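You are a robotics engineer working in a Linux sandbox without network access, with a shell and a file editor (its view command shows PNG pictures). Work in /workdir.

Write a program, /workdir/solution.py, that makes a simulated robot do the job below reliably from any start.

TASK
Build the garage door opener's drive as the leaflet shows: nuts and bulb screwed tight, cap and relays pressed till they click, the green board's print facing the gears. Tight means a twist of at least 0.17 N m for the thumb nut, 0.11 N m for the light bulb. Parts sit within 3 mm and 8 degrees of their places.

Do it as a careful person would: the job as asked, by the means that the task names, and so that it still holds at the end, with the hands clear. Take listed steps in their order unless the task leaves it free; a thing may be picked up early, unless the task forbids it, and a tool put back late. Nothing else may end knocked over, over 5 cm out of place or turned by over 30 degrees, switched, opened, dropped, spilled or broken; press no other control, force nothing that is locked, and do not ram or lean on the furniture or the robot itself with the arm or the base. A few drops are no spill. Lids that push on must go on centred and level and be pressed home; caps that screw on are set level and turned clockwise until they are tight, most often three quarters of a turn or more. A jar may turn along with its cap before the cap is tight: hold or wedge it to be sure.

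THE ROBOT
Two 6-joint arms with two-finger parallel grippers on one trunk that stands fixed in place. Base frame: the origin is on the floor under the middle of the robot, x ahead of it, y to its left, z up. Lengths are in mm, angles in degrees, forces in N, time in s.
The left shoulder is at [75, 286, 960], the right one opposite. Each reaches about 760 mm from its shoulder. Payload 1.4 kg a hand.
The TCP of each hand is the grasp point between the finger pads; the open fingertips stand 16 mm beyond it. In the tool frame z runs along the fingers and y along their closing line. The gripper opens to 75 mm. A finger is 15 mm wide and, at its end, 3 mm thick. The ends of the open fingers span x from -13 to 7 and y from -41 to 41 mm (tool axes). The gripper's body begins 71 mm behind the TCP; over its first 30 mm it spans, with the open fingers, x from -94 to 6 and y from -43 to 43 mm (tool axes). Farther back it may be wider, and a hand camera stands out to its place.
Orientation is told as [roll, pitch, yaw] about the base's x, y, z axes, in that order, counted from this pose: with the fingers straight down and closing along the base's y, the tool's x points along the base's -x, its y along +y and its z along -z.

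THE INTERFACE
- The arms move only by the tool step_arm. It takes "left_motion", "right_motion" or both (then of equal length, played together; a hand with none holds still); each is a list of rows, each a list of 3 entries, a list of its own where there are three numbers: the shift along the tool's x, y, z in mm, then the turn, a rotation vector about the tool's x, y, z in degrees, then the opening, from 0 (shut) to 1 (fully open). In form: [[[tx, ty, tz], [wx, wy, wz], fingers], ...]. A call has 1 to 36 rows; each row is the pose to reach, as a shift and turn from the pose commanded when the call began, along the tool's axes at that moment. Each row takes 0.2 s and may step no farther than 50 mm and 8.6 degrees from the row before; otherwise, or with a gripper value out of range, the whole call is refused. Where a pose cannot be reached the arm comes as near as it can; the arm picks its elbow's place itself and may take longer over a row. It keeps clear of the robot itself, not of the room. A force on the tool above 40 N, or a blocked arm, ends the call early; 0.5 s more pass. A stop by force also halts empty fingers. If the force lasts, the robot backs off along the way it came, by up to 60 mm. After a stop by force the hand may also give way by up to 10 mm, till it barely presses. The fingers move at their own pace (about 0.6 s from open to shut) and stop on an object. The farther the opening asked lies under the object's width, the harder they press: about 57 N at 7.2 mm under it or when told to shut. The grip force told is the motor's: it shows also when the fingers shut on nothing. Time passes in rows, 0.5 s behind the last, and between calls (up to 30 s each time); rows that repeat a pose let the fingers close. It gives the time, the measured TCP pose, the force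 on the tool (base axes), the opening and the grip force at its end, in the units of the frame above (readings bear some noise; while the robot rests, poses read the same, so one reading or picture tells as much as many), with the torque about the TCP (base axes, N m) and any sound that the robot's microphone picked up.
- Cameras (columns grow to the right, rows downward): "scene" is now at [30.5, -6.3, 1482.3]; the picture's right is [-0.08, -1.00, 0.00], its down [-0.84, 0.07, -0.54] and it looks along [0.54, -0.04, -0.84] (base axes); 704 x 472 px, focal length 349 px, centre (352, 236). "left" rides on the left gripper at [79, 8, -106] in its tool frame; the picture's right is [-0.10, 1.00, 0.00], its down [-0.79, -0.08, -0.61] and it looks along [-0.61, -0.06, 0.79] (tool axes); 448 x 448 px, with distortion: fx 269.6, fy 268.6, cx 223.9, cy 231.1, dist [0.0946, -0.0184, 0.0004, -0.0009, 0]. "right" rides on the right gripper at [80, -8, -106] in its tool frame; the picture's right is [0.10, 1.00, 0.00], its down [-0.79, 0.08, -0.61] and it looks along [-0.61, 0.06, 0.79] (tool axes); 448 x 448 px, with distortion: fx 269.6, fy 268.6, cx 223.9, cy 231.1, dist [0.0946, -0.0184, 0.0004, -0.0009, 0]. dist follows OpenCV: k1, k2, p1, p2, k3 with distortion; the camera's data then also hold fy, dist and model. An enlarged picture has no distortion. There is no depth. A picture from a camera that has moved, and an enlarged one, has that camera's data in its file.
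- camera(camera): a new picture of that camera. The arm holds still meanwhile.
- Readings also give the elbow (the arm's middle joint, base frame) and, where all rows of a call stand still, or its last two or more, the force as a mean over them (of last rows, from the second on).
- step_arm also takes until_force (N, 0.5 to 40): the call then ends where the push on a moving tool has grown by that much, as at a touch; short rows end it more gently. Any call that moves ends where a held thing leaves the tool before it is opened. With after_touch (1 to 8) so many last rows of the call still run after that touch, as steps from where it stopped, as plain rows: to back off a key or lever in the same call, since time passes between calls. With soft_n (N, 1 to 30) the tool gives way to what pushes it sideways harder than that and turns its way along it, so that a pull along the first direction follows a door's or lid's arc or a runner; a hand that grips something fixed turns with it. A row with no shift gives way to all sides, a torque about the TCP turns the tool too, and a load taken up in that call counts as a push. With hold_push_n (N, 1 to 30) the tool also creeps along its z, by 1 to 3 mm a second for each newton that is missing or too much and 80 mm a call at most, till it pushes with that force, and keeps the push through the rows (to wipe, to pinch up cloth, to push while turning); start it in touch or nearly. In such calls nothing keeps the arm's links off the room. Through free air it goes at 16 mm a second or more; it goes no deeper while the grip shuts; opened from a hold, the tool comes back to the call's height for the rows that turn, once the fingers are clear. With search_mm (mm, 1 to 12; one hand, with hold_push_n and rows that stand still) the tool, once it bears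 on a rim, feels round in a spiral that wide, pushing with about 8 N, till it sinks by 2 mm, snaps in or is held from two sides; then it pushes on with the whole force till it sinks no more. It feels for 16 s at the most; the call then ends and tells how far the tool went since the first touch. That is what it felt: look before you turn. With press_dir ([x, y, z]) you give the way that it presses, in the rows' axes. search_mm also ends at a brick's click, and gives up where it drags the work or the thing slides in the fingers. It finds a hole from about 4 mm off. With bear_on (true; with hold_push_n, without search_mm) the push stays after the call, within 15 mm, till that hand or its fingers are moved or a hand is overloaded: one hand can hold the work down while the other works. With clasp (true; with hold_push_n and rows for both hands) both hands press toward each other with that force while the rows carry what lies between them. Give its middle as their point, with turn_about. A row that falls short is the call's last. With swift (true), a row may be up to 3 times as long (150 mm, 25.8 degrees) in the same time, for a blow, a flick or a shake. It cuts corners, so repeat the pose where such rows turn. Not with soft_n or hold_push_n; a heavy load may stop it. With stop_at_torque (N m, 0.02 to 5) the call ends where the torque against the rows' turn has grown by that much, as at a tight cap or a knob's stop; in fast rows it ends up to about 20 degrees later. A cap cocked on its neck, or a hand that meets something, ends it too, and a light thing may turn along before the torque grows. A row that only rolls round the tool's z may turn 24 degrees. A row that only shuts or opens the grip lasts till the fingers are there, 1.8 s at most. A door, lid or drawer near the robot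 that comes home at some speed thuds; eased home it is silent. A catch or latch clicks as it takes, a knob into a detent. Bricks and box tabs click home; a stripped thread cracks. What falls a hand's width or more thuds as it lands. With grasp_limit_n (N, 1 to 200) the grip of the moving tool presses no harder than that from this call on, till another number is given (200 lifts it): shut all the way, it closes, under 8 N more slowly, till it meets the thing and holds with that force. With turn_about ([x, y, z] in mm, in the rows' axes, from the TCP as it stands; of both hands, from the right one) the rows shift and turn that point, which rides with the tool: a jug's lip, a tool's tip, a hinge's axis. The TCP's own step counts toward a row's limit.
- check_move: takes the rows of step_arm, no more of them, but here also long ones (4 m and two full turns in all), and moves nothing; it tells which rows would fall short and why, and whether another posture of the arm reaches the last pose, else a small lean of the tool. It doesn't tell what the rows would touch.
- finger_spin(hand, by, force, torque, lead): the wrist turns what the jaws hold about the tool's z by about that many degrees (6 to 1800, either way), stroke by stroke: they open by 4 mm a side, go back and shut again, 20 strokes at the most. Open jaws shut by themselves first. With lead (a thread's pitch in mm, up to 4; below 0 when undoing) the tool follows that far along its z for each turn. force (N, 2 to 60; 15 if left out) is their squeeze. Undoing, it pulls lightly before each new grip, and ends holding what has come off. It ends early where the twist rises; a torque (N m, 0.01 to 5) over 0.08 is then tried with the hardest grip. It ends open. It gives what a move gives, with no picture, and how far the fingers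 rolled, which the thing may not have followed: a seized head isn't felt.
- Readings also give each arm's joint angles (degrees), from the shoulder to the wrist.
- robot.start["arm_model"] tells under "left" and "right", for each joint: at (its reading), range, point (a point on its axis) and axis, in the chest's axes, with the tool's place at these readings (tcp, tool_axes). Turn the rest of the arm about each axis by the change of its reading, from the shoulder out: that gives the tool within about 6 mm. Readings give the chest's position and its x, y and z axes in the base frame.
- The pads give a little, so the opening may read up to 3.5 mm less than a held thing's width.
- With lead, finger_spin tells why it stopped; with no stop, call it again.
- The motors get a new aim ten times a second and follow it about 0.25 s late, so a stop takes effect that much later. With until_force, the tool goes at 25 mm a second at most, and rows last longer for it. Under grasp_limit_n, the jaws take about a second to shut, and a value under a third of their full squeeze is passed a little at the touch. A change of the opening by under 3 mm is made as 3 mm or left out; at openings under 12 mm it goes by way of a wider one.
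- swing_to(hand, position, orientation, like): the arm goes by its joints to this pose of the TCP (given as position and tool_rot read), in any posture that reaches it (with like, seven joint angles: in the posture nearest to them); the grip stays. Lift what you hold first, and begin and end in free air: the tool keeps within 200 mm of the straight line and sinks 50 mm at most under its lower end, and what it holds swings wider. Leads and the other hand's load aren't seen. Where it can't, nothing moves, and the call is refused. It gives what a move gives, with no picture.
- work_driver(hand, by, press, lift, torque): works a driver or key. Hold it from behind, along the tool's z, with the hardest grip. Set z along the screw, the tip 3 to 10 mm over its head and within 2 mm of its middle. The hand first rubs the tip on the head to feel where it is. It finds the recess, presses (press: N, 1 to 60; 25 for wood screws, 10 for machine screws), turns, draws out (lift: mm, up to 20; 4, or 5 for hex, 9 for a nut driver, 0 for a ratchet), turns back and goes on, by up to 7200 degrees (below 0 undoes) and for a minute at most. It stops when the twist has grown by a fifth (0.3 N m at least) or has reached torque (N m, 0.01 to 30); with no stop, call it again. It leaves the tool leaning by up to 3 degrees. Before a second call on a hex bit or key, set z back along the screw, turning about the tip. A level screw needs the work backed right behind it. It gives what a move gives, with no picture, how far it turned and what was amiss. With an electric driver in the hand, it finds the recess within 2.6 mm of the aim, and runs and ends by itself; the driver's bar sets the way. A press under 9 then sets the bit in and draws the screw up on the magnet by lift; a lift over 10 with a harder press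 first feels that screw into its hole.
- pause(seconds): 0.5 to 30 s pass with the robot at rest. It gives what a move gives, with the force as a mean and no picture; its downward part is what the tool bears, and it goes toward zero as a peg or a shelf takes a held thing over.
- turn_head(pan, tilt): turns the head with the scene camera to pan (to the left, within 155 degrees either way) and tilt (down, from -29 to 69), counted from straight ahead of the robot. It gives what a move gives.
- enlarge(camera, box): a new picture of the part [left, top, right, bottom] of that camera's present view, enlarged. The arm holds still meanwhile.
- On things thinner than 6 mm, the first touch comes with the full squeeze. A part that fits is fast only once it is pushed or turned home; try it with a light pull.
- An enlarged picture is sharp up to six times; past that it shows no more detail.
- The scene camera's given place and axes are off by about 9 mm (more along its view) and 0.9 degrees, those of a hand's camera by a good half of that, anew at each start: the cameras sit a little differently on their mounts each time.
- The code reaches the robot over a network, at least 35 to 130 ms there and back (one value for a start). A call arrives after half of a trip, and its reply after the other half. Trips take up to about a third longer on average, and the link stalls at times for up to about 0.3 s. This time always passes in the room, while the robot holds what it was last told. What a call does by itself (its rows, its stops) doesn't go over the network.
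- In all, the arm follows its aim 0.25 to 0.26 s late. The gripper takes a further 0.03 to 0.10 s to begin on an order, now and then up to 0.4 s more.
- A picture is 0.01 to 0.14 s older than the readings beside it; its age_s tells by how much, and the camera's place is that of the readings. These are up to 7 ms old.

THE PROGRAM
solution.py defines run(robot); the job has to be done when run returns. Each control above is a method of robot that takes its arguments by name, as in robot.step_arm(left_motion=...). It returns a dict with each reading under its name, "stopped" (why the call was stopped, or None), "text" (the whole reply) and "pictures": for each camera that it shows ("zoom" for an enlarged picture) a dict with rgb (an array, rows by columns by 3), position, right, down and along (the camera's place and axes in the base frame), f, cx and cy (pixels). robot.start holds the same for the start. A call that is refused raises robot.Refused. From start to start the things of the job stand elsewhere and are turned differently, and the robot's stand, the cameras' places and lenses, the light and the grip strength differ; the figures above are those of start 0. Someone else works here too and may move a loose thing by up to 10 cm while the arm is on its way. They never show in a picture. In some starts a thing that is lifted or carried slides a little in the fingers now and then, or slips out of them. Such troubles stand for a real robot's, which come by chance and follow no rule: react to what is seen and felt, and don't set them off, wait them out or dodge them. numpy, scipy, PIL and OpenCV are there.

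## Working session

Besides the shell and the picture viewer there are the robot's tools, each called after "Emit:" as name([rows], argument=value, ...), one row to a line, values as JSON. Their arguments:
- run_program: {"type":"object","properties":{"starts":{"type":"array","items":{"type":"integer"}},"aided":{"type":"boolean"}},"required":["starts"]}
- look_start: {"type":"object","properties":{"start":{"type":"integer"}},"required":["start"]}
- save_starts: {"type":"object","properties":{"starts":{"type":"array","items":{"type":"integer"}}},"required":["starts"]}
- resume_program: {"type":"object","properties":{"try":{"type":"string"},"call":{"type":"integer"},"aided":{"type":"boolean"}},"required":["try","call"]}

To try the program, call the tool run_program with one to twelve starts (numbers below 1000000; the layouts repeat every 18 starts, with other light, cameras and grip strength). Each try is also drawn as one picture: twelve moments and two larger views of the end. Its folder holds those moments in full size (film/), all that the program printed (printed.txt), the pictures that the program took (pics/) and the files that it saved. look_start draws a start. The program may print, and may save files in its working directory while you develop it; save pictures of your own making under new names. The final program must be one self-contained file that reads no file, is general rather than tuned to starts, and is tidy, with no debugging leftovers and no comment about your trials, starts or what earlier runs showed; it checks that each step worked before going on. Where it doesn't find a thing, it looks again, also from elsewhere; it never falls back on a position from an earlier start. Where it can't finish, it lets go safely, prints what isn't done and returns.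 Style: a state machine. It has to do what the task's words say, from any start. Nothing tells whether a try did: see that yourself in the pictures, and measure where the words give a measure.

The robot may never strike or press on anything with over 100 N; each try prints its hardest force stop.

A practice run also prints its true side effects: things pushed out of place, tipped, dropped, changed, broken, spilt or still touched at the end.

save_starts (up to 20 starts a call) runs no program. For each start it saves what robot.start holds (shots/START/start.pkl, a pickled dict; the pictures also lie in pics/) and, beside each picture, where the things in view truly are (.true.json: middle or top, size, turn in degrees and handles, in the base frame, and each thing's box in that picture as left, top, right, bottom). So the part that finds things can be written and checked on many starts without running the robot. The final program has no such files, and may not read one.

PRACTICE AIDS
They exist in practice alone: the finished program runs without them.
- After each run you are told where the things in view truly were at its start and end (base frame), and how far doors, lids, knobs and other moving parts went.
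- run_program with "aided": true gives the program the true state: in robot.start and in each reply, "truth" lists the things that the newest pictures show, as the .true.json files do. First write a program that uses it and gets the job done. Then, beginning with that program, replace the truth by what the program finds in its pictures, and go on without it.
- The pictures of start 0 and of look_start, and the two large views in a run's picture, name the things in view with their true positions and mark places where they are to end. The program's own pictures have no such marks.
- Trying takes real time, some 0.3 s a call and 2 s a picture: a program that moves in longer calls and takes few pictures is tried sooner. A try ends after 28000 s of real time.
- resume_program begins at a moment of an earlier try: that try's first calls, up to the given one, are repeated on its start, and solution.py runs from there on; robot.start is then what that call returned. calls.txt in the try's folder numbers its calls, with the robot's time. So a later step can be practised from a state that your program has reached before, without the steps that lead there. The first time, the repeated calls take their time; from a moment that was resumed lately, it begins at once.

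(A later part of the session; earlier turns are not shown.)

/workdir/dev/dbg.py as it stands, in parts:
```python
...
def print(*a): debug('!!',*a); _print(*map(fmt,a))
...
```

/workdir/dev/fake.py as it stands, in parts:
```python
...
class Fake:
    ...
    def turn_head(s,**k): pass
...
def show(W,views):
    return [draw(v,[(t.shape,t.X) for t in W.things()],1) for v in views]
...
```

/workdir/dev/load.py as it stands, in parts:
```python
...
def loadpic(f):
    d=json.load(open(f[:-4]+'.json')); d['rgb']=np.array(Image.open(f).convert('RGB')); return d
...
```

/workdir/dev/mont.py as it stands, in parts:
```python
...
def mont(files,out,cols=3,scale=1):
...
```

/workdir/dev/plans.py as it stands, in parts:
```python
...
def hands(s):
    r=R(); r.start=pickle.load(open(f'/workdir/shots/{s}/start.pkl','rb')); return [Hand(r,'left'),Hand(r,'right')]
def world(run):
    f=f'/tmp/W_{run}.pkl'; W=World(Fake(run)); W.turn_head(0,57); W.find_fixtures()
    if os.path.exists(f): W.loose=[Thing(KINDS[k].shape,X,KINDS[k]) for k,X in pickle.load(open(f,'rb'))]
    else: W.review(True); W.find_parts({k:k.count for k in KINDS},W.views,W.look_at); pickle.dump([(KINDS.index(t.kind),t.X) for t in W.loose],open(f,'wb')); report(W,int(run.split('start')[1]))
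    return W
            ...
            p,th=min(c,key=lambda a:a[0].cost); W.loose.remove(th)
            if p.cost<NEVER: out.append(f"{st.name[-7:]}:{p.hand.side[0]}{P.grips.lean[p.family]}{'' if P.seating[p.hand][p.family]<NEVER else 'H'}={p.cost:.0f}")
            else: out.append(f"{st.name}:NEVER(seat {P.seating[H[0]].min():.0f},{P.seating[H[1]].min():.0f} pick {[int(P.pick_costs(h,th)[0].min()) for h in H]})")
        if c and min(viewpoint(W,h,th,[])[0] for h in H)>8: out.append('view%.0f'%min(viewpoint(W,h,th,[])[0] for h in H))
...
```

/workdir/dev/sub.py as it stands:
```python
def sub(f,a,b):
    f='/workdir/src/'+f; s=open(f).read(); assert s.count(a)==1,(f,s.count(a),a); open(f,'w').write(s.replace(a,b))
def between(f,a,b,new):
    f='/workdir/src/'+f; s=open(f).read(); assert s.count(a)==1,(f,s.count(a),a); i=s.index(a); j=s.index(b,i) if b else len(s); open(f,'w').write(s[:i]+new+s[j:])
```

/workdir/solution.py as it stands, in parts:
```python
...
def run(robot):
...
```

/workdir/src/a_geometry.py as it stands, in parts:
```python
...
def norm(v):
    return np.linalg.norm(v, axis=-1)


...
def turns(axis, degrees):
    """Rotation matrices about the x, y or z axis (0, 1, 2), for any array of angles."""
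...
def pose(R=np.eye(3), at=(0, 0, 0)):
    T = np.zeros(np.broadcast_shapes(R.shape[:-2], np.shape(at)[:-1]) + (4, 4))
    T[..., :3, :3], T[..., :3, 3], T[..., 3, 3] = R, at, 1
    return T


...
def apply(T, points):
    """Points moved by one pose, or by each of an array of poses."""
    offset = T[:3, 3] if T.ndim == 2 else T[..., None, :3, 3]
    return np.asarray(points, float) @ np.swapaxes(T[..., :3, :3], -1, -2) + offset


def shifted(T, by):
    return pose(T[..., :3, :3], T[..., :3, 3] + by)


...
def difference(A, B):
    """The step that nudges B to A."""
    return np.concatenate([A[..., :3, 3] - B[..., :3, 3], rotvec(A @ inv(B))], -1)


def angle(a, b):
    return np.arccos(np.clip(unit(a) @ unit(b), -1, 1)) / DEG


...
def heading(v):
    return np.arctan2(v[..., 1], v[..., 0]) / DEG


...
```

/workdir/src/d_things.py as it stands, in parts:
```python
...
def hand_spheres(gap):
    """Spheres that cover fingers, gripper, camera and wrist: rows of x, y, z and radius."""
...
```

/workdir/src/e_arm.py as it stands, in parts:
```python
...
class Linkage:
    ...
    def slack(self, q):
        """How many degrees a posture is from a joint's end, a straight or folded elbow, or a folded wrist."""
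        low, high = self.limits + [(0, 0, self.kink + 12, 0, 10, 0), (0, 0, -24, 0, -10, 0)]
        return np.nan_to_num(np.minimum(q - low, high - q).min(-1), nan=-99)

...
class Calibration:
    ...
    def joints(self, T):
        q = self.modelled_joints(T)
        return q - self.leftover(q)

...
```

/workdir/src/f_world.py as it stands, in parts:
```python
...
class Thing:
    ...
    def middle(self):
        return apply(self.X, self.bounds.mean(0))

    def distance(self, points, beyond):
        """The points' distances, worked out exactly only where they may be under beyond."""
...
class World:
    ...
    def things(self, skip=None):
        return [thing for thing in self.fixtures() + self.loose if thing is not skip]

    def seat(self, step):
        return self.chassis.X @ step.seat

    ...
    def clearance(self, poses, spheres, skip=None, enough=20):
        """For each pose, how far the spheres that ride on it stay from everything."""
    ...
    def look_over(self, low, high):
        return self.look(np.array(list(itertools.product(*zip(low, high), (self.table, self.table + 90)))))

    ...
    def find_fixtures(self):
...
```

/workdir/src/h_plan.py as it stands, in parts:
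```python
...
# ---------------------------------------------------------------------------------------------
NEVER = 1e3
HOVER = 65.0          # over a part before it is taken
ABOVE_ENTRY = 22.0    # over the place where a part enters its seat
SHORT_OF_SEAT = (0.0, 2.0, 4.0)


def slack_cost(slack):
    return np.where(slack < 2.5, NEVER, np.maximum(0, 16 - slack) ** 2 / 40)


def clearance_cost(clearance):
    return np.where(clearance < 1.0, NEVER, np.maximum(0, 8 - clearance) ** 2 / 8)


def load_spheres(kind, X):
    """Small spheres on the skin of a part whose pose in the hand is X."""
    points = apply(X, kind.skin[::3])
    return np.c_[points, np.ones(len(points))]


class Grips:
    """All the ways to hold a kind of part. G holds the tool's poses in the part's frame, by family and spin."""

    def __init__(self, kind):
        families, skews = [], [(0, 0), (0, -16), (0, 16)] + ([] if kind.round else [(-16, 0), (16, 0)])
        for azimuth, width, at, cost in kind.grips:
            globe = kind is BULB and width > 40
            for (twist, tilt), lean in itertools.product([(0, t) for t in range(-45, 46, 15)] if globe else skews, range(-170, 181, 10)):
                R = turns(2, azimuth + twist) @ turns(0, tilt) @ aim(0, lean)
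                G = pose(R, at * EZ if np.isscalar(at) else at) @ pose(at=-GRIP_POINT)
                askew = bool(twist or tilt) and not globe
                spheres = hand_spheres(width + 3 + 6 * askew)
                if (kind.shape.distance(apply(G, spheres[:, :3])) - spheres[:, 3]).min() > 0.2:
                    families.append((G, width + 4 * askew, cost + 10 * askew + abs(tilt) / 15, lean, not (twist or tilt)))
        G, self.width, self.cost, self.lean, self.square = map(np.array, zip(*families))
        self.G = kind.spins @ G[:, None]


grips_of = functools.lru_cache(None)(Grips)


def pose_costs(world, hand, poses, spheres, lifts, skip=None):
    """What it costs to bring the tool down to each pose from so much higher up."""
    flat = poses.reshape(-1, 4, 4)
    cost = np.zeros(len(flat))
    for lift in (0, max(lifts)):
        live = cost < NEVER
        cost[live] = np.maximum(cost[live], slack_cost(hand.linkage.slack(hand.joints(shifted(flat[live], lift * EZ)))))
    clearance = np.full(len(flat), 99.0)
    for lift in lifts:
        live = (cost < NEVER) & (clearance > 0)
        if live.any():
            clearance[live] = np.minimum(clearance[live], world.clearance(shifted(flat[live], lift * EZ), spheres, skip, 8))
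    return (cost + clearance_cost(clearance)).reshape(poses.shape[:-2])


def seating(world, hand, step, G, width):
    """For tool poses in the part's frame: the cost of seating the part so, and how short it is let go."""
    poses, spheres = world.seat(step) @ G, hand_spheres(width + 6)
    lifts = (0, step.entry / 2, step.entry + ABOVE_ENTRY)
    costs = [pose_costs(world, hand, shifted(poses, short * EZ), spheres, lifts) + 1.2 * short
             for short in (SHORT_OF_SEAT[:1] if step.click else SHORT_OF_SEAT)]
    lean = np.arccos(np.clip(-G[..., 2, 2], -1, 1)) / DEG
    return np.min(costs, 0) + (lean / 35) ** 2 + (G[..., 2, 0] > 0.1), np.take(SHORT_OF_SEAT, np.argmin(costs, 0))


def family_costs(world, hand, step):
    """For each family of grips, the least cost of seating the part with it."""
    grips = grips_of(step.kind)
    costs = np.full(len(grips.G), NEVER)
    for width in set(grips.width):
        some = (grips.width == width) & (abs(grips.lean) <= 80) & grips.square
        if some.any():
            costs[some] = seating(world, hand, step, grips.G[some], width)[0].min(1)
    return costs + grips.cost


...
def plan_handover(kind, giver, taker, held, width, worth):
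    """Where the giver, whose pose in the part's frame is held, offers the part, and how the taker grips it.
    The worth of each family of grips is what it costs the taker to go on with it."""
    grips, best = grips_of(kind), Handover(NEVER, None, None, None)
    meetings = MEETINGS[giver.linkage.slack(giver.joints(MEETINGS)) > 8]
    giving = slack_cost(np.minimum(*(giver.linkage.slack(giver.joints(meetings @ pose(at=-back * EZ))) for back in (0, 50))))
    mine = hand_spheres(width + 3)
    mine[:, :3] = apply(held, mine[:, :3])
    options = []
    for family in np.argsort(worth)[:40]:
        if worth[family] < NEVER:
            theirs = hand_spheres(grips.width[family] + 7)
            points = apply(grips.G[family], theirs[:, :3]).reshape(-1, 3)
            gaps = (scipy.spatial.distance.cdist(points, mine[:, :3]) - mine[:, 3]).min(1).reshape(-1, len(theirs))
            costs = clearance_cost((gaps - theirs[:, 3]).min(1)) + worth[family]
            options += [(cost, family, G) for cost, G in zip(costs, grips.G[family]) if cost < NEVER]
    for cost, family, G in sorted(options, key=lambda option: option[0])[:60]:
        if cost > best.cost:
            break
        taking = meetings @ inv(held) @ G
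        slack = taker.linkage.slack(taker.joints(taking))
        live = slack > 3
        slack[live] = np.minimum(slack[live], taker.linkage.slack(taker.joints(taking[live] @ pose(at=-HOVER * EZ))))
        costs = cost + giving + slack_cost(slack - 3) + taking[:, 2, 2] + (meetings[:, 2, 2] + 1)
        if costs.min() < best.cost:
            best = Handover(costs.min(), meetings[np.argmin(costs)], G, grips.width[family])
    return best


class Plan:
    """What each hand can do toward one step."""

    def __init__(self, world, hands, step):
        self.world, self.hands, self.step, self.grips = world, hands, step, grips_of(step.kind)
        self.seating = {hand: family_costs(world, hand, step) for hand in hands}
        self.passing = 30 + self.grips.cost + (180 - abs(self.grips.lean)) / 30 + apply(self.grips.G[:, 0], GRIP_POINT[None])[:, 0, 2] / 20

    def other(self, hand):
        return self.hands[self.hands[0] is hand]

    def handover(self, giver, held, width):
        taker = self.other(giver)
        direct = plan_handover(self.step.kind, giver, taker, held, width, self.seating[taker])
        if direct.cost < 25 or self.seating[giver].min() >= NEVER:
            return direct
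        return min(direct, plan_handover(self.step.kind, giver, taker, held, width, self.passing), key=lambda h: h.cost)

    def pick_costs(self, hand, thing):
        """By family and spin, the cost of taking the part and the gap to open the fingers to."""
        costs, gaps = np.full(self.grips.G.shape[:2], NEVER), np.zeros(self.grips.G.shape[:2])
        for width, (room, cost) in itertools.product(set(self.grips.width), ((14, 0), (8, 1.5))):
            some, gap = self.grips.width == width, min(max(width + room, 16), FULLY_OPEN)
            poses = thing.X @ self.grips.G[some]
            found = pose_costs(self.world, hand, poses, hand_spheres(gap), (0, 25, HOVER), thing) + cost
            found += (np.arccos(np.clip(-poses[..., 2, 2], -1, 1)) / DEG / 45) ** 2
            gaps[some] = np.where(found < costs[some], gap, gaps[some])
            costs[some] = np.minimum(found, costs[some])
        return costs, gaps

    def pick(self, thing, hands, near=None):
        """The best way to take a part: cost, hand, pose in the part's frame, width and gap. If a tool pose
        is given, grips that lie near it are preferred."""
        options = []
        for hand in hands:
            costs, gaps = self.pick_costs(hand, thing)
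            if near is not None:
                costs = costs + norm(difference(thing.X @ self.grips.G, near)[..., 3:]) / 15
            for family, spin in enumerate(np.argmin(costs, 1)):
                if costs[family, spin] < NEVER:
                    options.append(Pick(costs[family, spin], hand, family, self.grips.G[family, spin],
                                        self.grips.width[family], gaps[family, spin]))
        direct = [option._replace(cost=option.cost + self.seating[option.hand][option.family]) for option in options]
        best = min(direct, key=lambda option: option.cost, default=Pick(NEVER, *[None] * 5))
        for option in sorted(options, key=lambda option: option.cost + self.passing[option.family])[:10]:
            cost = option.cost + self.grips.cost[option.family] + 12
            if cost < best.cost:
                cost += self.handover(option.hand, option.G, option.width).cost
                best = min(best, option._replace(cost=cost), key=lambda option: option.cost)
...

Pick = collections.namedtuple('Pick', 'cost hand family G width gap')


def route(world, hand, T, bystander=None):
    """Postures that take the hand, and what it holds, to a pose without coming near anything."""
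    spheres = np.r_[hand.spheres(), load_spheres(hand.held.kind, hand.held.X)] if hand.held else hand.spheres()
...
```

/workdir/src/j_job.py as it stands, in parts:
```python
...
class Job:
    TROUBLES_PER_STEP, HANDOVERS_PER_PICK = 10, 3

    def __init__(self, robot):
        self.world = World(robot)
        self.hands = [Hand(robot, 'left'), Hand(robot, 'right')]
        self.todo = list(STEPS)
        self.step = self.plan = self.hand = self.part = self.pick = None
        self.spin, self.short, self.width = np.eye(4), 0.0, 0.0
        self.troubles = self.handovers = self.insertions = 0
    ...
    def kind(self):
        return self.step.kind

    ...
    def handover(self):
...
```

```bash
cd /workdir/dev; python - < /tmp/e.py; export OMP_NUM_THREADS=1; rm -f /tmp/W_*.pkl; (python plans.py 008_start{0,1,2,3,4,5,6,7,8} > /tmp/p0.txt 2>&1 &  python plans.py 011_start{9,10,11,12,13,14,15,16,17} > /tmp/p1.txt 2>&1; wait); cat /tmp/p0.txt /tmp/p1.txt
```

```text
0 17 chassis [-1.9  4.6 -4.9  0.5] bulb? [ 666. -431.  758.] t79; spacer? [567. 193. 785.] t0
008_start0 21 bushing:l20=6 shaft:l20=1 it gear:l0=0 ve gear:l30=1  spacer:l30=1  spacer:l30=1 plate:l-40H=23 bushing:l-20=13 umb nut:r40=4 <l120@30> umb nut:r20=2 <r120@30> procket:r30=1 cap:r30=3 board:r40=17 pacitor:r20=1 t relay:r-90H=18 d relay:r-90H=19 bulb:r130H=15 <l60@40>
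1 17 chassis [ -1.7  -0.7 -12.9   0.4] capacitor d[ -2. -10.  -2.] t107/75; spacer? [593. 406. 786.] t0; spacer? [595. 334. 786.] t0
008_start1 19 bushing:l0=6 shaft:l30=1 it gear:l20=1 ve gear:l0=0  spacer:l20=1  spacer:l20=1 plate:l0=0 bushing:l180H=29 umb nut:l20=2 <l135@0> umb nut:r40=10 <l135@0> procket:l30=1 cap:r50=5 board:NEVER(seat 0,1000 pick [4, 0]) pacitor:r-80H=13 t relay:r-90H=17 d relay:r90H=19 bulb:r120H=13 <l135@10>
2 17 chassis [ 7.2  4.5 -1.9 -0.4] board d[ 7. -1. -2.] t0/1; relay? [ 577. -381.  760.] t90; cap d[-7.  2. 11.] t180/180; bulb? [ 619. -435.  787.] t0; capacitor d[-5.  3.  9.] t0/0
008_start2 17 bushing:l30=7 shaft:l40=2 it gear:l20=1 ve gear:l30=2  spacer:l30=2  spacer:l40=4 plate:l-30=6 bushing:l170H=27 umb nut:r30=3 <l120@40> umb nut:r80=8 <r120@30> procket:r30=1 cap:r150H=16 board:r40=2 pacitor:r40=2 t relay:r90H=21 d relay:r90H=48 bulb:r40=4 <l45@40>
3 17 chassis [-12.8   3.6 -14.5  -0.9] relay? [ 507. -183.  756.] t75; bulb? [ 708. -384.  759.] t79
008_start3 17 bushing:l20=6 shaft:l30=1 it gear:l0=0 ve gear:l30=1  spacer:l30=1  spacer:l30=3 plate:l30=3 bushing:l20=12 umb nut:r40=4 <l135@20> umb nut:r20=2 <r135@40> procket:r30=3 cap:r30=3 board:r40=2 pacitor:r20=1 t relay:r-80H=18 d relay:r-90H=30 bulb:r-80H=23 <l90@30>
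4 17 chassis [-5.1 -8.6  4.3  0.2] relay? [ 490. -196.  761.] t87; bulb? [ 660. -244.  759.] t79
008_start4 18 bushing:l0=6 shaft:l30=1 it gear:l0=0 ve gear:l10=0  spacer:l20=1  spacer:l20=1 plate:l0=0 bushing:l60=15 umb nut:l0=3 <l135@0> umb nut:r30=3 <l135@10> procket:r40=1 cap:r40=4 board:r50=10 pacitor:r30=1 t relay:r-90H=18 d relay:r130H=18 bulb:r-70H=17 <l135@20>
5 17 chassis [13.9 -1.9  2.3  0.5] relay? [ 546. -326.  760.] t90; bulb? [ 618. -483.  788.] t9
008_start5 15 bushing:r20=6 shaft:l40=2 it gear:l30=1 ve gear:l40=2  spacer:l40=2  spacer:r60=5 plate:l-40=8 bushing:l-20H=45 umb nut:r30=3 <r105@30> umb nut:r-20=3 <r135@10> procket:r20=0 cap:r20=2 board:r30=1 pacitor:r50=3 t relay:r-80H=21 d relay:r-90H=28 bulb:r50=7 <r30@40>
6 17 chassis [ 8.5  3.3 -6.4 -0.7] board d[ 7. -1. -2.] t0/1; bulb? [ 746. -355.  759.] t79; spacer? [613. 266. 786.] t0
008_start6 15 bushing:l20=7 shaft:l30=1 it gear:l20=1 ve gear:l30=1  spacer:l30=1  spacer:l50=3 plate:l40=4 bushing:l-30=14 umb nut:l20=3 <l120@20> umb nut:r30=3 <r120@50> procket:r30=2 cap:r30=4 board:NEVER(seat 13,1000 pick [1000, 0]) pacitor:r130H=16 t relay:r130H=19 d relay:r-80H=21 bulb:NEVER(seat 1,9 pick [1000, 1000]) <l75@30>
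7 17 chassis [ 0.5 -7.1 -7.5 -0.6] board d[ 8. -2. -3.] t0/1; relay? [ 431. -327.  760.] t87; cap d[ 5. -2. -4.] t0/0; drive gear d[-10.  -1.  -2.] t180/0; bulb? [ 619. -484.  786.] t8
008_start7 18 bushing:r20=6 shaft:l30=2 it gear:l20=1 ve gear:l150H=17  spacer:l40=2  spacer:l40=4 plate:l-40H=23 bushing:r30=13 umb nut:r20=2 <r120@30> umb nut:r0=2 <r135@10> procket:r20=1 cap:r0=2 board:r30=1 pacitor:r40=2 t relay:r-80H=19 d relay:r-90H=21 bulb:r40=2 <r75@30>
8 17 chassis [ 9.5 -7.1  5.6 -0.6] board d[ 6. -2. -2.] t0/1; relay? [ 428. -359.  761.] t88; bulb? [ 617. -436.  787.] t0
008_start8 15 bushing:l30=7 shaft:l30=1 it gear:l20=0 ve gear:l30=1  spacer:l30=1  spacer:l40=4 plate:l40=4 bushing:r30=18 umb nut:r30=3 <l120@30> umb nut:r20=2 <r135@10> procket:r20=1 cap:r20=2 board:r30=1 pacitor:r130H=16 t relay:r50=10 d relay:r110H=27 bulb:r40=2 <l45@30>
9 17 chassis [ -3.4  13.9 -10.8   0.3] plate d[ 12.  15. -21.] t0/0; board d[ 8. -1. -2.] t0/1; relay? [ 530. -228.  760.] t88; bushing d[  4.   6. -12.] t0/0; bushing d[  5.   7. -12.] t0/0; bulb? [ 681. -226.  758.] t79; capacitor d[ 6. -1. -2.] t0/0; spacer d[  8.   9. -12.] t0/0; spacer d[  8.   7. -12.] t0/0; shaft d[  8.  11. -12.] t0/0
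011_start9 22 bushing:l0=6 shaft:l30=1 it gear:l30=1 ve gear:l0=0  spacer:l20=1  spacer:l20=1 plate:NEVER(seat 0,3 pick [1000, 1000]) bushing:l0=9 umb nut:l0=3 <l135@0> umb nut:l30=4 <l135@0> procket:r40=2 cap:l40=4 board:NEVER(seat 0,1000 pick [1, 0]) pacitor:r40=2 t relay:r-90H=17 d relay:r-80H=20 bulb:r50H=21 <l135@0>
10 17 chassis [-11.2  11.7   7.1   0.1] bushing d[-4. -5. 11.] t0/0; drive gear d[-7. -4. -1.] t180/0; bulb? [ 762. -346.  759.] t79; capacitor d[-9. -2. -0.] t90/90; spacer? [617. 316. 786.] t0
011_start10 18 bushing:l0=6 shaft:l30=1 it gear:l0=0 ve gear:l170H=18  spacer:l30=1  spacer:l30=1 plate:l0=1 bushing:l170H=27 umb nut:r40=4 <l135@10> umb nut:r30=3 <l135@20> procket:r30=1 cap:r30=2 board:NEVER(seat 1,6 pick [1000, 0]) pacitor:r-50=7 t relay:r90H=18 d relay:r90H=19 bulb:NEVER(seat 0,12 pick [1000, 1000]) <l120@30>
11 17 chassis [  5.6   1.3 -11.2   1.2] relay? [ 505. -444.  752.] t90; bulb? [ 620. -376.  787.] t0; capacitor d[-7.  1.  9.] t0/0
011_start11 17 bushing:l20=6 shaft:l30=1 it gear:l0=0 ve gear:l30=1  spacer:l30=1  spacer:l50=3 plate:l40=4 bushing:l-20=14 umb nut:r40=4 <l135@30> umb nut:r30=3 <r120@40> procket:r30=1 cap:r170H=17 board:r40=15 pacitor:r40=2 t relay:r100H=19 d relay:r-90H=21 bulb:r50=10 <l75@30>
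12 17 chassis [ -5.5  -9.3 -10.1  -0.3] relay? [ 487. -378.  760.] t90; bulb? [ 613. -435.  788.] t8
011_start12 18 bushing:l30=7 shaft:l30=1 it gear:l20=1 ve gear:l30=2  spacer:l30=1  spacer:l50=3 plate:l30=2 bushing:l40=14 umb nut:r20=2 <r135@20> umb nut:r0=2 <r135@10> procket:r20=1 cap:r0=2 board:r30=1 pacitor:r40=2 t relay:r-90H=25 d relay:r90H=47 bulb:r40=2 <l75@30>
13 17 chassis [12.  -3.3  5.4 -0.1] bulb? [ 615. -286.  787.] t0; spacer? [616. 366. 786.] t0
011_start13 16 bushing:l0=6 shaft:l40=2 it gear:l30=1 ve gear:l20=1  spacer:l30=1  spacer:l30=1 plate:l10=1 bushing:l180H=29 umb nut:l0=2 <l135@10> umb nut:r50=9 <l135@30> procket:r40=2 cap:r40=4 board:NEVER(seat 1,1000 pick [1000, 0]) pacitor:r130H=19 t relay:r90H=18 d relay:r90H=19 bulb:r30H=17 <l135@30>
14 17 chassis [ -9.9 -11.8  -4.4  -0.7] board d[ 6. -1. -2.] t0/1; relay? [ 490. -184.  760.] t90; limit gear d[-8. -7. 11.] t0/0; bulb? [ 618. -285.  787.] t0; capacitor d[-7. -0. -1.] t90/90
011_start14 17 bushing:l0=6 shaft:l30=1 it gear:l0=0 ve gear:l20=1  spacer:l30=1  spacer:l30=1 plate:l10=1 bushing:l20=11 umb nut:r40=3 <l135@10> umb nut:r30=3 <l135@20> procket:r40=2 cap:l30=3 board:NEVER(seat 1,1000 pick [1000, 0]) pacitor:r-50=7 t relay:r90H=19 d relay:r100H=19 bulb:r50=14 <l135@30>
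15 17 chassis [ 17.1  -0.3 -10.    0.5] relay? [ 478. -285.  761.] t88; bulb? [ 616. -385.  787.] t0
011_start15 15 bushing:l30=7 shaft:l30=1 it gear:l20=1 ve gear:l30=1  spacer:l30=1  spacer:l40=4 plate:l40=5 bushing:l170H=27 umb nut:r40=4 <l120@30> umb nut:r-50=16 <r120@30> procket:l30=2 cap:r30=3 board:r40=3 pacitor:r40=2 t relay:r-80H=19 d relay:r100H=23 bulb:r50=10 <l45@40>
16 17 chassis [  3.1   6.4 -11.9   0.8] bulb? [ 564. -385.  786.] t0; capacitor d[-7.  2.  8.] t0/0; spacer? [568. 266. 785.] t0
011_start16 18 bushing:l20=6 shaft:l20=1 it gear:l10=0 ve gear:l30=1  spacer:l30=1  spacer:l30=1 plate:l-40H=23 bushing:r30=13 umb nut:r40=4 <l120@30> umb nut:r20=2 <r135@30> procket:r30=1 cap:r30=3 board:NEVER(seat 2,4 pick [1000, 0]) pacitor:r30=1 t relay:r-90H=18 d relay:r-80H=18 bulb:r60=9 <l60@40>
17 17 chassis [ 13.2 -10.3 -14.4  -0.2] board d[ 6. -1. -2.] t0/1; relay? [ 526. -365.  760.] t90; bulb? [ 644. -302.  758.] t79
011_start17 19 bushing:l0=6 shaft:l20=1 it gear:l0=0 ve gear:l20=1  spacer:l20=1  spacer:l30=1 plate:l0=1 bushing:l-10=11 umb nut:l30=3 <l135@10> umb nut:r30=3 <l135@20> procket:l40=3 cap:r150H=16 board:NEVER(seat 1,7 pick [1000, 0]) pacitor:r130H=15 t relay:r110H=16 d relay:r-80H=19 bulb:r120H=15 <l105@30>
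```

```bash
cd /workdir/dev; export OMP_NUM_THREADS=1; head -12 ../runs/011_start9/log.txt | cut -c1-200; cat > t.py <<'EOF'
from plans import *
W=World(Fake('011_start9')); W.turn_head(0,57); print(W.find_fixtures(),[t.X[:3,3] for t in W.trays],W.table)
def upto(run,name):
    W=world(run); H=hands(int(run.split('start')[1])%18)
    for st in STEPS:
        th=[t for t in W.loose if t.kind is st.kind][0]
        if st.name==name: return W,H,st,th
        W.loose.remove(th); W.placed[st]=Thing(st.kind.shape,W.seat(st),st.kind)
W,H,st,th=upto('011_start13','board'); P=Plan(W,H,st); g=P.grips; pc=P.pick_costs(H[1],th)[0].min(1)
gp=apply(g.G[:,0],GRIP_POINT[None])[:,0]
print('seat',[(tuple(gp[f].round().tolist()),int(g.lean[f]),int(P.seating[H[0]][f])) for f in np.flatnonzero(P.seating[H[0]]<NEVER)])
fs=[f for f in np.flatnonzero((pc<NEVER)&g.square)]
print('pick',[(tuple(gp[f].round().tolist()),int(g.lean[f]),int(pc[f]),int(P.handover(H[1],g.G[f,0],g.width[f]).cost)) for f in fs])
for run in('008_start6','011_start10'):
    W,H,st,th=upto(run,'bulb'); h=H[1]; g=grips_of(BULB); T=(th.X@g.G).reshape(-1,4,4); q=h.joints(T); s=h.linkage.slack(q); s2=h.linkage.slack(h.joints(shifted(T,HOVER*EZ)))
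    ok=np.isfinite(q).all(1); print(run,th.middle,th.X[:3,2],ok.sum(),(s>2.5).sum(),((s>2.5)&(s2>2.5)).sum(),W.leaflet.X[:3,3], h.linkage.upper,h.linkage.fore,h.linkage.wrist,h.linkage.kink)
    i=np.flatnonzero(s>-8); c=W.clearance(T[i],hand_spheres(52),th); o=np.argsort(-np.minimum(c,s[i]))[:6]
    for k in o: print(c[k].round(1),s[i[k]].round(1),s2[i[k]].round(1),q[i[k]].round(),angle(T[i[k],:3,2],-EZ).round())
EOF
python t.py
```

```text
   left fingers 0.90 [-3.9 -0.8 -1.0 -0.1 -0.2 0.1]
   #1 bearings l 0.60 997 [-2.9 16.7 -14.3 1.7 1.5 -4.6]
   #2 bearings l 0.54 991 [0.7 2.1 -0.0 0.2 0.6 -0.1]
   #3 bearings l 0.65 986 [-1.1 -0.8 -0.2 0.2 -0.2 -0.1]
   #4 bearings l 0.72 576 [1.9 0.9 -3.0 0.2 -0.0 -0.4]
   right fingers 0.92 [-4.0 1.9 7.1 0.3 0.1 -0.4]
   #5 bearings r 0.71 979 [-3.0 13.1 -12.0 1.2 0.3 -0.3]
   #6 bearings r 0.66 1009 [-1.5 1.9 0.5 -0.3 -0.2 -0.1]
   #7 bearings r 0.72 1056 [-0.4 2.0 0.8 0.2 -0.2 -0.0]
   #8 bearings r 0.69 402 [-1.6 0.9 -2.8 -0.4 0.1 0.1]
   #9 sight l 0.57 179 [-2.1 -0.2 -0.6] turn 0.90
   #10 sight l 0.62 192 [-1.2 -0.9 0.5] turn 0.50
True [array([458.23, 205.57, 728.68]), array([ 491.36, -159.87,  727.06])] 729.1791350199574
seat [((0.0, 0.0, 47.0), 30, 0), ((0.0, 0.0, 47.0), 40, 1), ((0.0, 0.0, 36.0), 30, 6), ((0.0, 0.0, 36.0), 40, 10), ((-18.0, 0.0, 50.0), 50, 7), ((-18.0, 0.0, 50.0), 60, 6), ((0.0, 0.0, 50.0), 50, 6), ((0.0, 0.0, 50.0), 60, 4), ((18.0, 0.0, 50.0), 50, 10), ((18.0, 0.0, 50.0), 60, 6), ((-18.0, 0.0, 50.0), -60, 18), ((-18.0, 0.0, 50.0), -50, 6), ((-18.0, 0.0, 50.0), -40, 6), ((0.0, 0.0, 50.0), -50, 5), ((0.0, 0.0, 50.0), -40, 4), ((18.0, 0.0, 50.0), -50, 17), ((18.0, 0.0, 50.0), -40, 7)]
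pick [((0.0, 0.0, 47.0), 30, 0, 1000), ((0.0, 0.0, 47.0), 40, 0, 1000), ((0.0, 0.0, 47.0), 50, 1, 1000), ((0.0, 0.0, 36.0), 30, 0, 1000), ((0.0, 0.0, 36.0), 40, 1, 1000), ((0.0, 0.0, 36.0), 50, 1, 1000), ((0.0, 0.0, 15.0), 30, 1, 1000), ((0.0, 0.0, 15.0), 40, 1, 1000)]
008_start6 [ 750.77 -353.67  752.08] [-0.05 -0.98  0.19] 243 204 203 [790.13 -72.19 720.08] 264.0033713189405 252.2183581286025 74.03445971491888 13.76663640245063
-2.0 3.1 3.1 [  5.  80.  38.  25. 102. 115.] 39.0
-3.2 9.2 6.8 [  8.  80.  37.  17.  86. -64.] 46.0
-3.5 21.3 20.8 [  5.  76.  49.   5.  74. -65.] 52.0
-3.6 26.3 27.2 [  2.  75.  54.  -3.  63. -65.] 58.0
-3.6 19.2 18.9 [ 3. 77. 47. 12. 92. 97.] 44.0
-3.6 17.4 16.3 [  6.  77.  45.  15. 104. 100.] 44.0
011_start10 [ 751.5  -334.    766.05] [0.77 0.61 0.19] 403 253 251 [689.69 108.71 747.93] 263.97592712047054 252.1528706419342 73.98694646274997 13.757277363184855
0.8 19.0 18.0 [  3.  76.  47.   1. 104.  42.] 57.0
0.7 -0.2 -0.2 [   9.   86.   30.   24.  106. -118.] 44.0
-1.1 2.8 -2.6 [  5.  83.  31.  14. 106.  22.] 54.0
-1.3 5.7 1.4 [ 0. 81. 33. 13. 89. 28.] 53.0
-2.3 15.0 11.9 [  9.  77.  43.  14. 118.  39.] 52.0
-2.9 12.1 11.3 [  7.  80.  40.   7. 122.  56.] 59.0
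```

```bash
cd /workdir/dev; export OMP_NUM_THREADS=1; cat >> plans.py <<'EOF'
def upto(run,name):
    W=world(run); H=hands(int(run.split('start')[1])%18)
    for st in STEPS:
        th=[t for t in W.loose if t.kind is st.kind][0]
        if st.name==name: return W,H,st,th
        W.loose.remove(th); W.placed[st]=Thing(st.kind.shape,W.seat(st),st.kind)
def culprit(W,T,sp,skip=None):
    p=apply(T,sp[:,:3]); best=((p[:,2]-W.table-sp[:,3]).min(),'table',sp[np.argmin(p[:,2]-sp[:,3]),:3])
    for t in W.things(skip):
        d=t.distance(p,99)-sp[:,3]; nm=t.kind.name if t.kind else 'chassis' if t is W.chassis else 'leaflet' if t is W.leaflet else 'tray' if t in W.trays else 'holder' if t in W.holders else 'clutter'
        if d.min()<best[0]: best=(d.min(),nm,sp[np.argmin(d),:3])
    return f'{best[0]:.0f}{best[1][:5]}@{best[2][0]:.0f},{best[2][2]:.0f}'
EOF
cat > t.py <<'EOF'
from plans import *
for run in('008_start1','008_start6','011_start9','011_start10','011_start13','011_start16'):
    W,H,st,th=upto(run,'board'); print(run,W.seat(st)[:3,3].round(),heading(W.chassis.X[:3,0]).round(),th.middle.round())
    for short in(0,14):
        o=[]
        for lean in(30,40,50,60):
            G=pose(turns(2,90)@aim(0,lean),50*EZ)@pose(at=-GRIP_POINT); T=shifted(W.seat(st),short*EZ)@G
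            o.append(f'{lean}: s{H[1].linkage.slack(H[1].joints(T)):.0f} '+culprit(W,T,hand_spheres(66)))
        print('   ',short,' | '.join(o))
for run in('008_start6','011_start10'):
    W,H,st,th=upto(run,'bulb'); h=H[1]; g=grips_of(BULB); T=(th.X@g.G).reshape(-1,4,4); q=h.joints(T); s=h.linkage.slack(q)
    i=np.flatnonzero(s>2); c=W.clearance(T[i],hand_spheres(52),th); o=np.argsort(-c)[:6]
    print([culprit(W,T[i[k]],hand_spheres(52),th) for k in o])
W=World(Fake('011_start9')); W.turn_head(0,57); W.find_fixtures()
ims=show(W,[W.look_over((300,-520),(700,620))])
P=loadpic('../runs/010_start8/film/05_89s.png') if 0 else None
mont(ims+['../runs/010_start8/film/07_119s.png'],'/tmp/a.png',2,1)
EOF
python t.py
```

```text
008_start1 [553. 171. 734.] -86.0 [ 561. -157.  763.]
    0 30: s-99 14chass@3,-20 | 40: s-99 9cap@-12,-88 | 50: s-99 -5cap@-12,-88 | 60: s3 -12limit@84,-112
    14 30: s-99 19chass@4,-2 | 40: s-99 18chass@3,-20 | 50: s-99 5limit@84,-112 | 60: s3 -10limit@84,-112
008_start6 [620.  16. 740.] -85.0 [ 625. -295.  772.]
    0 30: s-99 14chass@3,-20 | 40: s4 9cap@-12,-88 | 50: s32 -5cap@-12,-88 | 60: s47 -12limit@84,-112
    14 30: s-99 19chass@4,-2 | 40: s1 18chass@3,-20 | 50: s31 5limit@84,-112 | 60: s47 -10limit@84,-112
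011_start9 [441. 255. 736.] -4.0 [ 572. -153.  767.]
    0 30: s-99 14chass@3,-20 | 40: s-99 9cap@-12,-88 | 50: s-2 -5cap@-12,-88 | 60: s26 -12limit@84,-112
    14 30: s-99 19chass@4,-2 | 40: s-99 18chass@3,-20 | 50: s-4 5limit@84,-112 | 60: s26 -10limit@84,-112
011_start10 [569.  40. 754.] -100.0 [ 600. -245.  785.]
    0 30: s-99 14chass@3,-20 | 40: s8 9cap@-12,-88 | 50: s30 -5cap@-12,-88 | 60: s34 -12limit@84,-112
    14 30: s-99 19chass@4,-2 | 40: s5 18chass@3,-20 | 50: s29 5limit@84,-112 | 60: s34 -10limit@84,-112
011_start13 [596.  97. 752.] -86.0 [ 622. -210.  783.]
    0 30: s-99 14chass@3,-20 | 40: s-99 9cap@-12,-88 | 50: s0 -5cap@-12,-88 | 60: s27 -12limit@84,-112
    14 30: s-99 19chass@4,-2 | 40: s-99 18chass@3,-20 | 50: s-2 5limit@84,-112 | 60: s27 -10limit@84,-112
011_start16 [581. -30. 735.] -120.0 [ 568. -300.  765.]
    0 30: s-99 14chass@3,-20 | 40: s9 9cap@-12,-88 | 50: s25 -5cap@-12,-88 | 60: s24 -12limit@84,-112
    14 30: s-99 19chass@4,-2 | 40: s7 18chass@3,-20 | 50: s24 5limit@84,-112 | 60: s24 -10limit@84,-112
['-2table@-5,14', '-3table@5,14', '-3table@5,14', '-4table@5,14', '-4table@-5,14', '-4table@5,14']
['1table@5,14', '-1table@84,-112', '-1holde@84,-112', '-2table@84,-112', '-3table@84,-112', '-4table@-5,14']
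```

View /tmp/a.png

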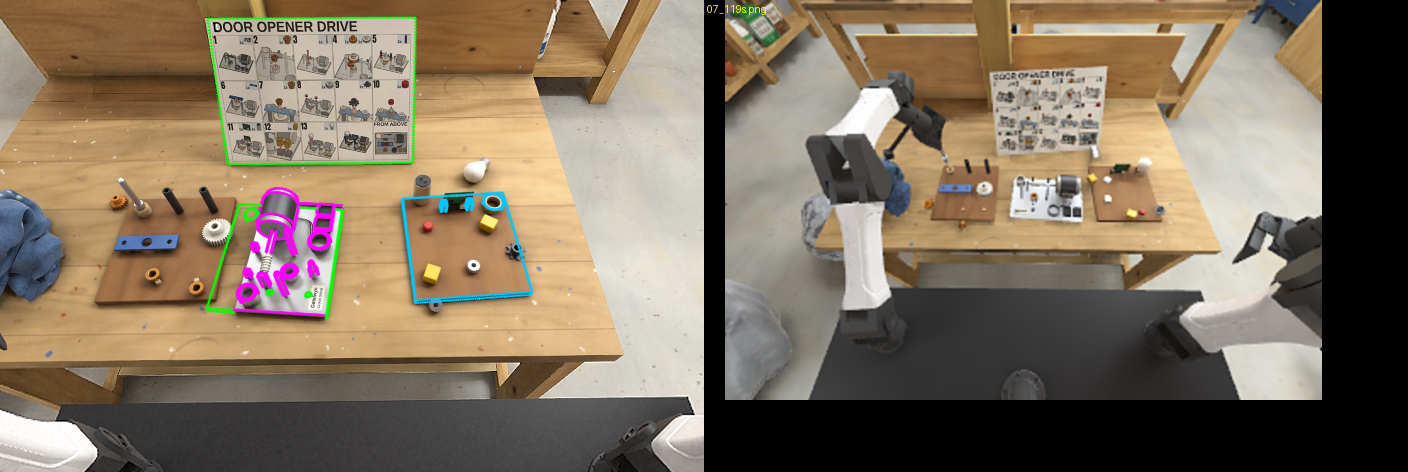

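```bash
cd /workdir/dev; export OMP_NUM_THREADS=1; python - <<'EOF'
from sub import *
between('h_plan.py','NEVER = 1e3','def load_spheres','''NEVER = 1e3
HOVER = 65.0          # over a part before it is taken
ABOVE_ENTRY = 22.0    # over the place where a part enters its seat
HANDOVER_COST = 12.0


def slack_cost(slack):
    return np.where(slack < 2.5, NEVER, np.maximum(0, 16 - slack) ** 2 / 40)


def clearance_cost(clearance, least=-2.0):
    return np.where(clearance < least, NEVER, np.maximum(0, 8 - clearance) ** 2 / 8 + 20 * np.maximum(0, 1 - clearance))


''')
between('h_plan.py','class Grips:','grips_of =','''class Grips:
    """All the ways to hold a kind of part. G holds the tool's poses in the part's frame, by family and spin.
    A family that comes at the part askew has a square one as its parent."""

    def __init__(self, kind):
        families, skews = [], [(0, 0), (0, -16), (0, 16)] + ([] if kind.round else [(-16, 0), (16, 0)])
        for (azimuth, width, at, cost), lean in itertools.product(kind.grips, range(-170, 181, 10)):
            globe, parent = kind is BULB and width > 40, len(families)
            for twist, tilt in [(0, t) for t in (0, -12, 12, -24, 24, -36, 36)] if globe else skews:
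                R = turns(2, azimuth + twist) @ turns(0, tilt) @ aim(0, lean)
                G = pose(R, at * EZ if np.isscalar(at) else at) @ pose(at=-GRIP_POINT)
                askew = bool(twist or tilt) and not globe
                spheres = hand_spheres(width + 3 + 6 * askew)
                if (kind.shape.distance(apply(G, spheres[:, :3])) - spheres[:, 3]).min() > 0.2:
                    families.append((G, width + 4 * askew, cost + 10 * askew + abs(tilt) / 15, lean, parent))
                elif len(families) == parent:
                    break
        G, self.width, self.cost, self.lean, self.parent = map(np.array, zip(*families))
        self.G, self.square = kind.spins @ G[:, None], self.parent == np.arange(len(G))

    @functools.cached_property
    def spheres(self):
        """The half open hand in the part's frame, for each square family and spin: centres and radii."""
        hands = np.array([hand_spheres(width + 7) for width in self.width[self.square]])
        return np.array([apply(G, hand[:, :3]) for G, hand in zip(self.G[self.square], hands)]), hands[:, None, :, 3]

    def takeover(self, held, width):
        """By family and spin, the cost of gripping the part beside a hand that has it already."""
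        mine, (centres, radii), costs = hand_spheres(width + 3), self.spheres, np.full(self.G.shape[:2], NEVER)
        gaps = (scipy.spatial.distance.cdist(apply(held, mine[:, :3]), centres.reshape(-1, 3)) - mine[:, 3:]).min(0)
        costs[self.square] = clearance_cost((gaps.reshape(centres.shape[:3]) - radii).min(2), 1.0)
        return costs

    @functools.cached_property
    def crossing(self):
        """For each two families, the least cost of a takeover from the first to the second."""
        rows = {k: self.takeover(self.G[k, 0], self.width[k]).min(1) for k in set(self.parent)}
        return np.array([rows[k] for k in self.parent])


''')
sub('h_plan.py','(clearance > 0)','(clearance > -2)')
sub('h_plan.py','''    costs = [pose_costs(world, hand, shifted(poses, short * EZ), spheres, lifts) + 1.2 * short
             for short in (SHORT_OF_SEAT[:1] if step.click else SHORT_OF_SEAT)]
''','''    shorts = [0.0] if step.click else [short for short in (0.0, 2.0, 4.0, 8.0, 12.0) if short < max(4.5, step.entry / 2)]
    costs = [pose_costs(world, hand, shifted(poses, short * EZ), spheres, np.maximum(lifts - short, 0)) + 1.2 * short
             for short in shorts]
''')
sub('h_plan.py','lifts = (0, step.entry / 2, step.entry + ABOVE_ENTRY)','lifts = np.array([0, step.entry / 2, step.clear + ABOVE_ENTRY])')
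sub('h_plan.py','np.take(SHORT_OF_SEAT, ','np.take(shorts, ')
sub('h_plan.py','    return costs + grips.cost\n','    return costs[grips.parent] + grips.cost\n')
between('h_plan.py','    mine = hand_spheres(width + 3)\n    mine[:, :3]','        taking = meetings','''    options = grips.takeover(held, width) + worth[:, None]
    for family, spin in zip(*np.unravel_index(np.argsort(options, None)[:150], options.shape)):
        cost, G = options[family, spin], grips.G[family, spin]
        if cost >= best.cost:
            break
''')
between('h_plan.py','        self.passing = 30','Pick = collections','''
    def other(self, hand):
        return self.hands[self.hands[0] is hand]

    @functools.cached_property
    def worth(self):
        """By hand and family, the cost of getting the part seated, changing hands as often as need be."""
        worth = self.seating
        for _ in range(4):
            worth = {hand: np.minimum(self.seating[hand], self.grips.cost + HANDOVER_COST
                                      + (self.grips.crossing + worth[self.other(hand)]).min(1)) for hand in self.hands}
        return worth

    def handover(self, giver, held, width):
        taker = self.other(giver)
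        return plan_handover(self.step.kind, giver, taker, held, width, self.worth[taker])

    def picks(self, hand, thing, near):
        """For each family, the best way for this hand to take the part; where room is short, with the fingers
        opened less, or less far down."""
        grips, best = self.grips, {}
        for width, (room, back, cost) in itertools.product(set(grips.width), ((14, 0, 0), (8, 0, 1.5), (6, 3, 6))):
            families, gap = np.flatnonzero(grips.width == width), min(max(width + room, 16), FULLY_OPEN)
            G = grips.G[families] @ pose(at=-back * EZ)
            poses = thing.X @ G
            costs = pose_costs(self.world, hand, poses, hand_spheres(gap), (0, 25, HOVER), thing) + cost
            costs += (np.arccos(np.clip(-poses[..., 2, 2], -1, 1)) / DEG / 45) ** 2 + 4 * self.failures[hand][families, None]
            costs += 0 if near is None else norm(difference(poses, near)[..., 3:]) / 15
            for family, row, ways in zip(families, costs, G):
                if row.min() < best.get(family, NO_PICK).cost:
                    best[family] = Pick(row.min(), hand, family, ways[np.argmin(row)], width, gap)
        return list(best.values())

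    def pick(self, thing, hands, near=None):
        """The best way to take a part, all told. If a tool pose is given, grips that lie near it are preferred."""
        options = [option for hand in hands for option in self.picks(hand, thing, near)]
        direct = [option._replace(cost=option.cost + self.seating[option.hand][option.family]) for option in options]
        best = min(direct + [NO_PICK], key=lambda option: option.cost)
        if best.cost > HANDOVER_COST + 6:
            for option in sorted(options, key=lambda option: option.cost + self.worth[option.hand][option.family])[:10]:
                cost = option.cost + self.grips.cost[option.family] + HANDOVER_COST
                if cost < best.cost:
                    cost += self.handover(option.hand, option.G, option.width).cost
                    best = min(best, option._replace(cost=cost), key=lambda option: option.cost)
        return best


''')
sub('h_plan.py',"Pick = collections.namedtuple('Pick', 'cost hand family G width gap')\n\n\n","")
sub('h_plan.py',"class Plan:","""Pick = collections.namedtuple('Pick', 'cost hand family G width gap')
NO_PICK = Pick(NEVER, *[None] * 5)


class Plan:""")
sub('j_job.py','HANDOVERS_PER_PICK = 10, 3','HANDOVERS_PER_PICK = 10, 5')
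s=open('plans.py').read()
s=s.replace("[int(P.pick_costs(h,th)[0].min()) for h in H]","[len(P.picks(h,th,None)) for h in H]").replace("{'' if P.seating[p.hand][p.family]<NEVER else 'H'}","{'' if P.seating[p.hand][p.family]<p.cost else 'H'}").replace("if p.cost<NEVER: out","if p.cost<9: pass\n            elif p.cost<NEVER: out")
open('plans.py','w').write(s)
EOF
cat > t.py <<'EOF'
from plans import *
for s in range(18):
    W=World(Fake(f'008_start{s}' if s<9 else f'011_start{s}')); W.turn_head(0,57); W.find_fixtures(); c=W.chassis.X
    print(s,c[:2,3].round(),heading(c[:3,0]).round(),[((t.X[:3,3]-c[:3,3]).round().tolist(),float(heading(t.X[:3,0]).round())) for t in W.trays],W.leaflet and (W.leaflet.X[:2,3]-c[:2,3]).round(),len(W.clutter))
EOF
python t.py
```

```text
0 [515.  -6.] -117.0 [([-37.0, 277.0, -1.0], -90.0), ([-38.0, -301.0, -2.0], -94.0)] [174. -17.] 1
1 [483. 140.] -86.0 [([22.0, 262.0, -1.0], -88.0), ([-3.0, -298.0, -4.0], -90.0)] [183. -60.] 0
2 [543. -61.] -92.0 [([13.0, 281.0, -1.0], -92.0), ([-6.0, -291.0, -2.0], -90.0)] [ 223. -104.] 1
3 [527. -16.] -91.0 [([-4.0, 271.0, -1.0], -87.0), ([-14.0, -286.0, -1.0], -91.0)] [192.  67.] 1
4 [489.  83.] -99.0 [([6.0, 270.0, -1.0], -93.0), ([-14.0, -298.0, -2.0], -90.0)] [223. -50.] 0
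5 [ 533. -124.] -97.0 [([17.0, 287.0, -1.0], -92.0), ([16.0, -284.0, -2.0], -89.0)] [231.   9.] 1
6 [550. -16.] -85.0 [([-10.0, 285.0, -1.0], -90.0), ([-6.0, -285.0, -1.0], -86.0)] [240. -56.] 0
7 [ 492. -126.] -120.0 [([42.0, 284.0, -1.0], -90.0), ([40.0, -288.0, -3.0], -90.0)] [249.  37.] 0
8 [508. -83.] -95.0 [([36.0, 291.0, -2.0], -91.0), ([29.0, -281.0, -1.0], -91.0)] [249. -19.] 0
9 [462. 181.] -4.0 [([-3.0, 25.0, -1.0], -94.0), ([30.0, -341.0, -2.0], -86.0)] [250. -35.] 0
10 [494.  28.] -100.0 [([28.0, 300.0, -1.0], -90.0), ([26.0, -272.0, -2.0], -90.0)] [196.  81.] 0
11 [544. -20.] -90.0 [([-12.0, 287.0, -0.0], -89.0), ([2.0, -278.0, -2.0], -88.0)] [ 239. -111.] 0
12 [503. -99.] -85.0 [([25.0, 306.0, 0.0], -91.0), ([20.0, -266.0, -2.0], -91.0)] [201.  79.] 1
13 [526.  68.] -86.0 [([17.0, 294.0, -1.0], -90.0), ([16.0, -278.0, -2.0], -90.0)] [248. -41.] 0
14 [515.  47.] -88.0 [([6.0, 308.0, -1.0], -92.0), ([4.0, -266.0, -2.0], -91.0)] [198. 109.] 0
15 [550. -45.] -90.0 [([-4.0, 311.0, -0.0], -90.0), ([-0.0, -261.0, -2.0], -90.0)] [197. -62.] 0
16 [506. -16.] -120.0 [([-24.0, 288.0, -2.0], -90.0), ([-19.0, -284.0, -3.0], -90.0)] [199.  49.] 1
17 [511.  31.] -98.0 [([-16.0, 270.0, -1.0], -87.0), ([-4.0, -308.0, -2.0], -89.0)] [201.  24.] 1
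```

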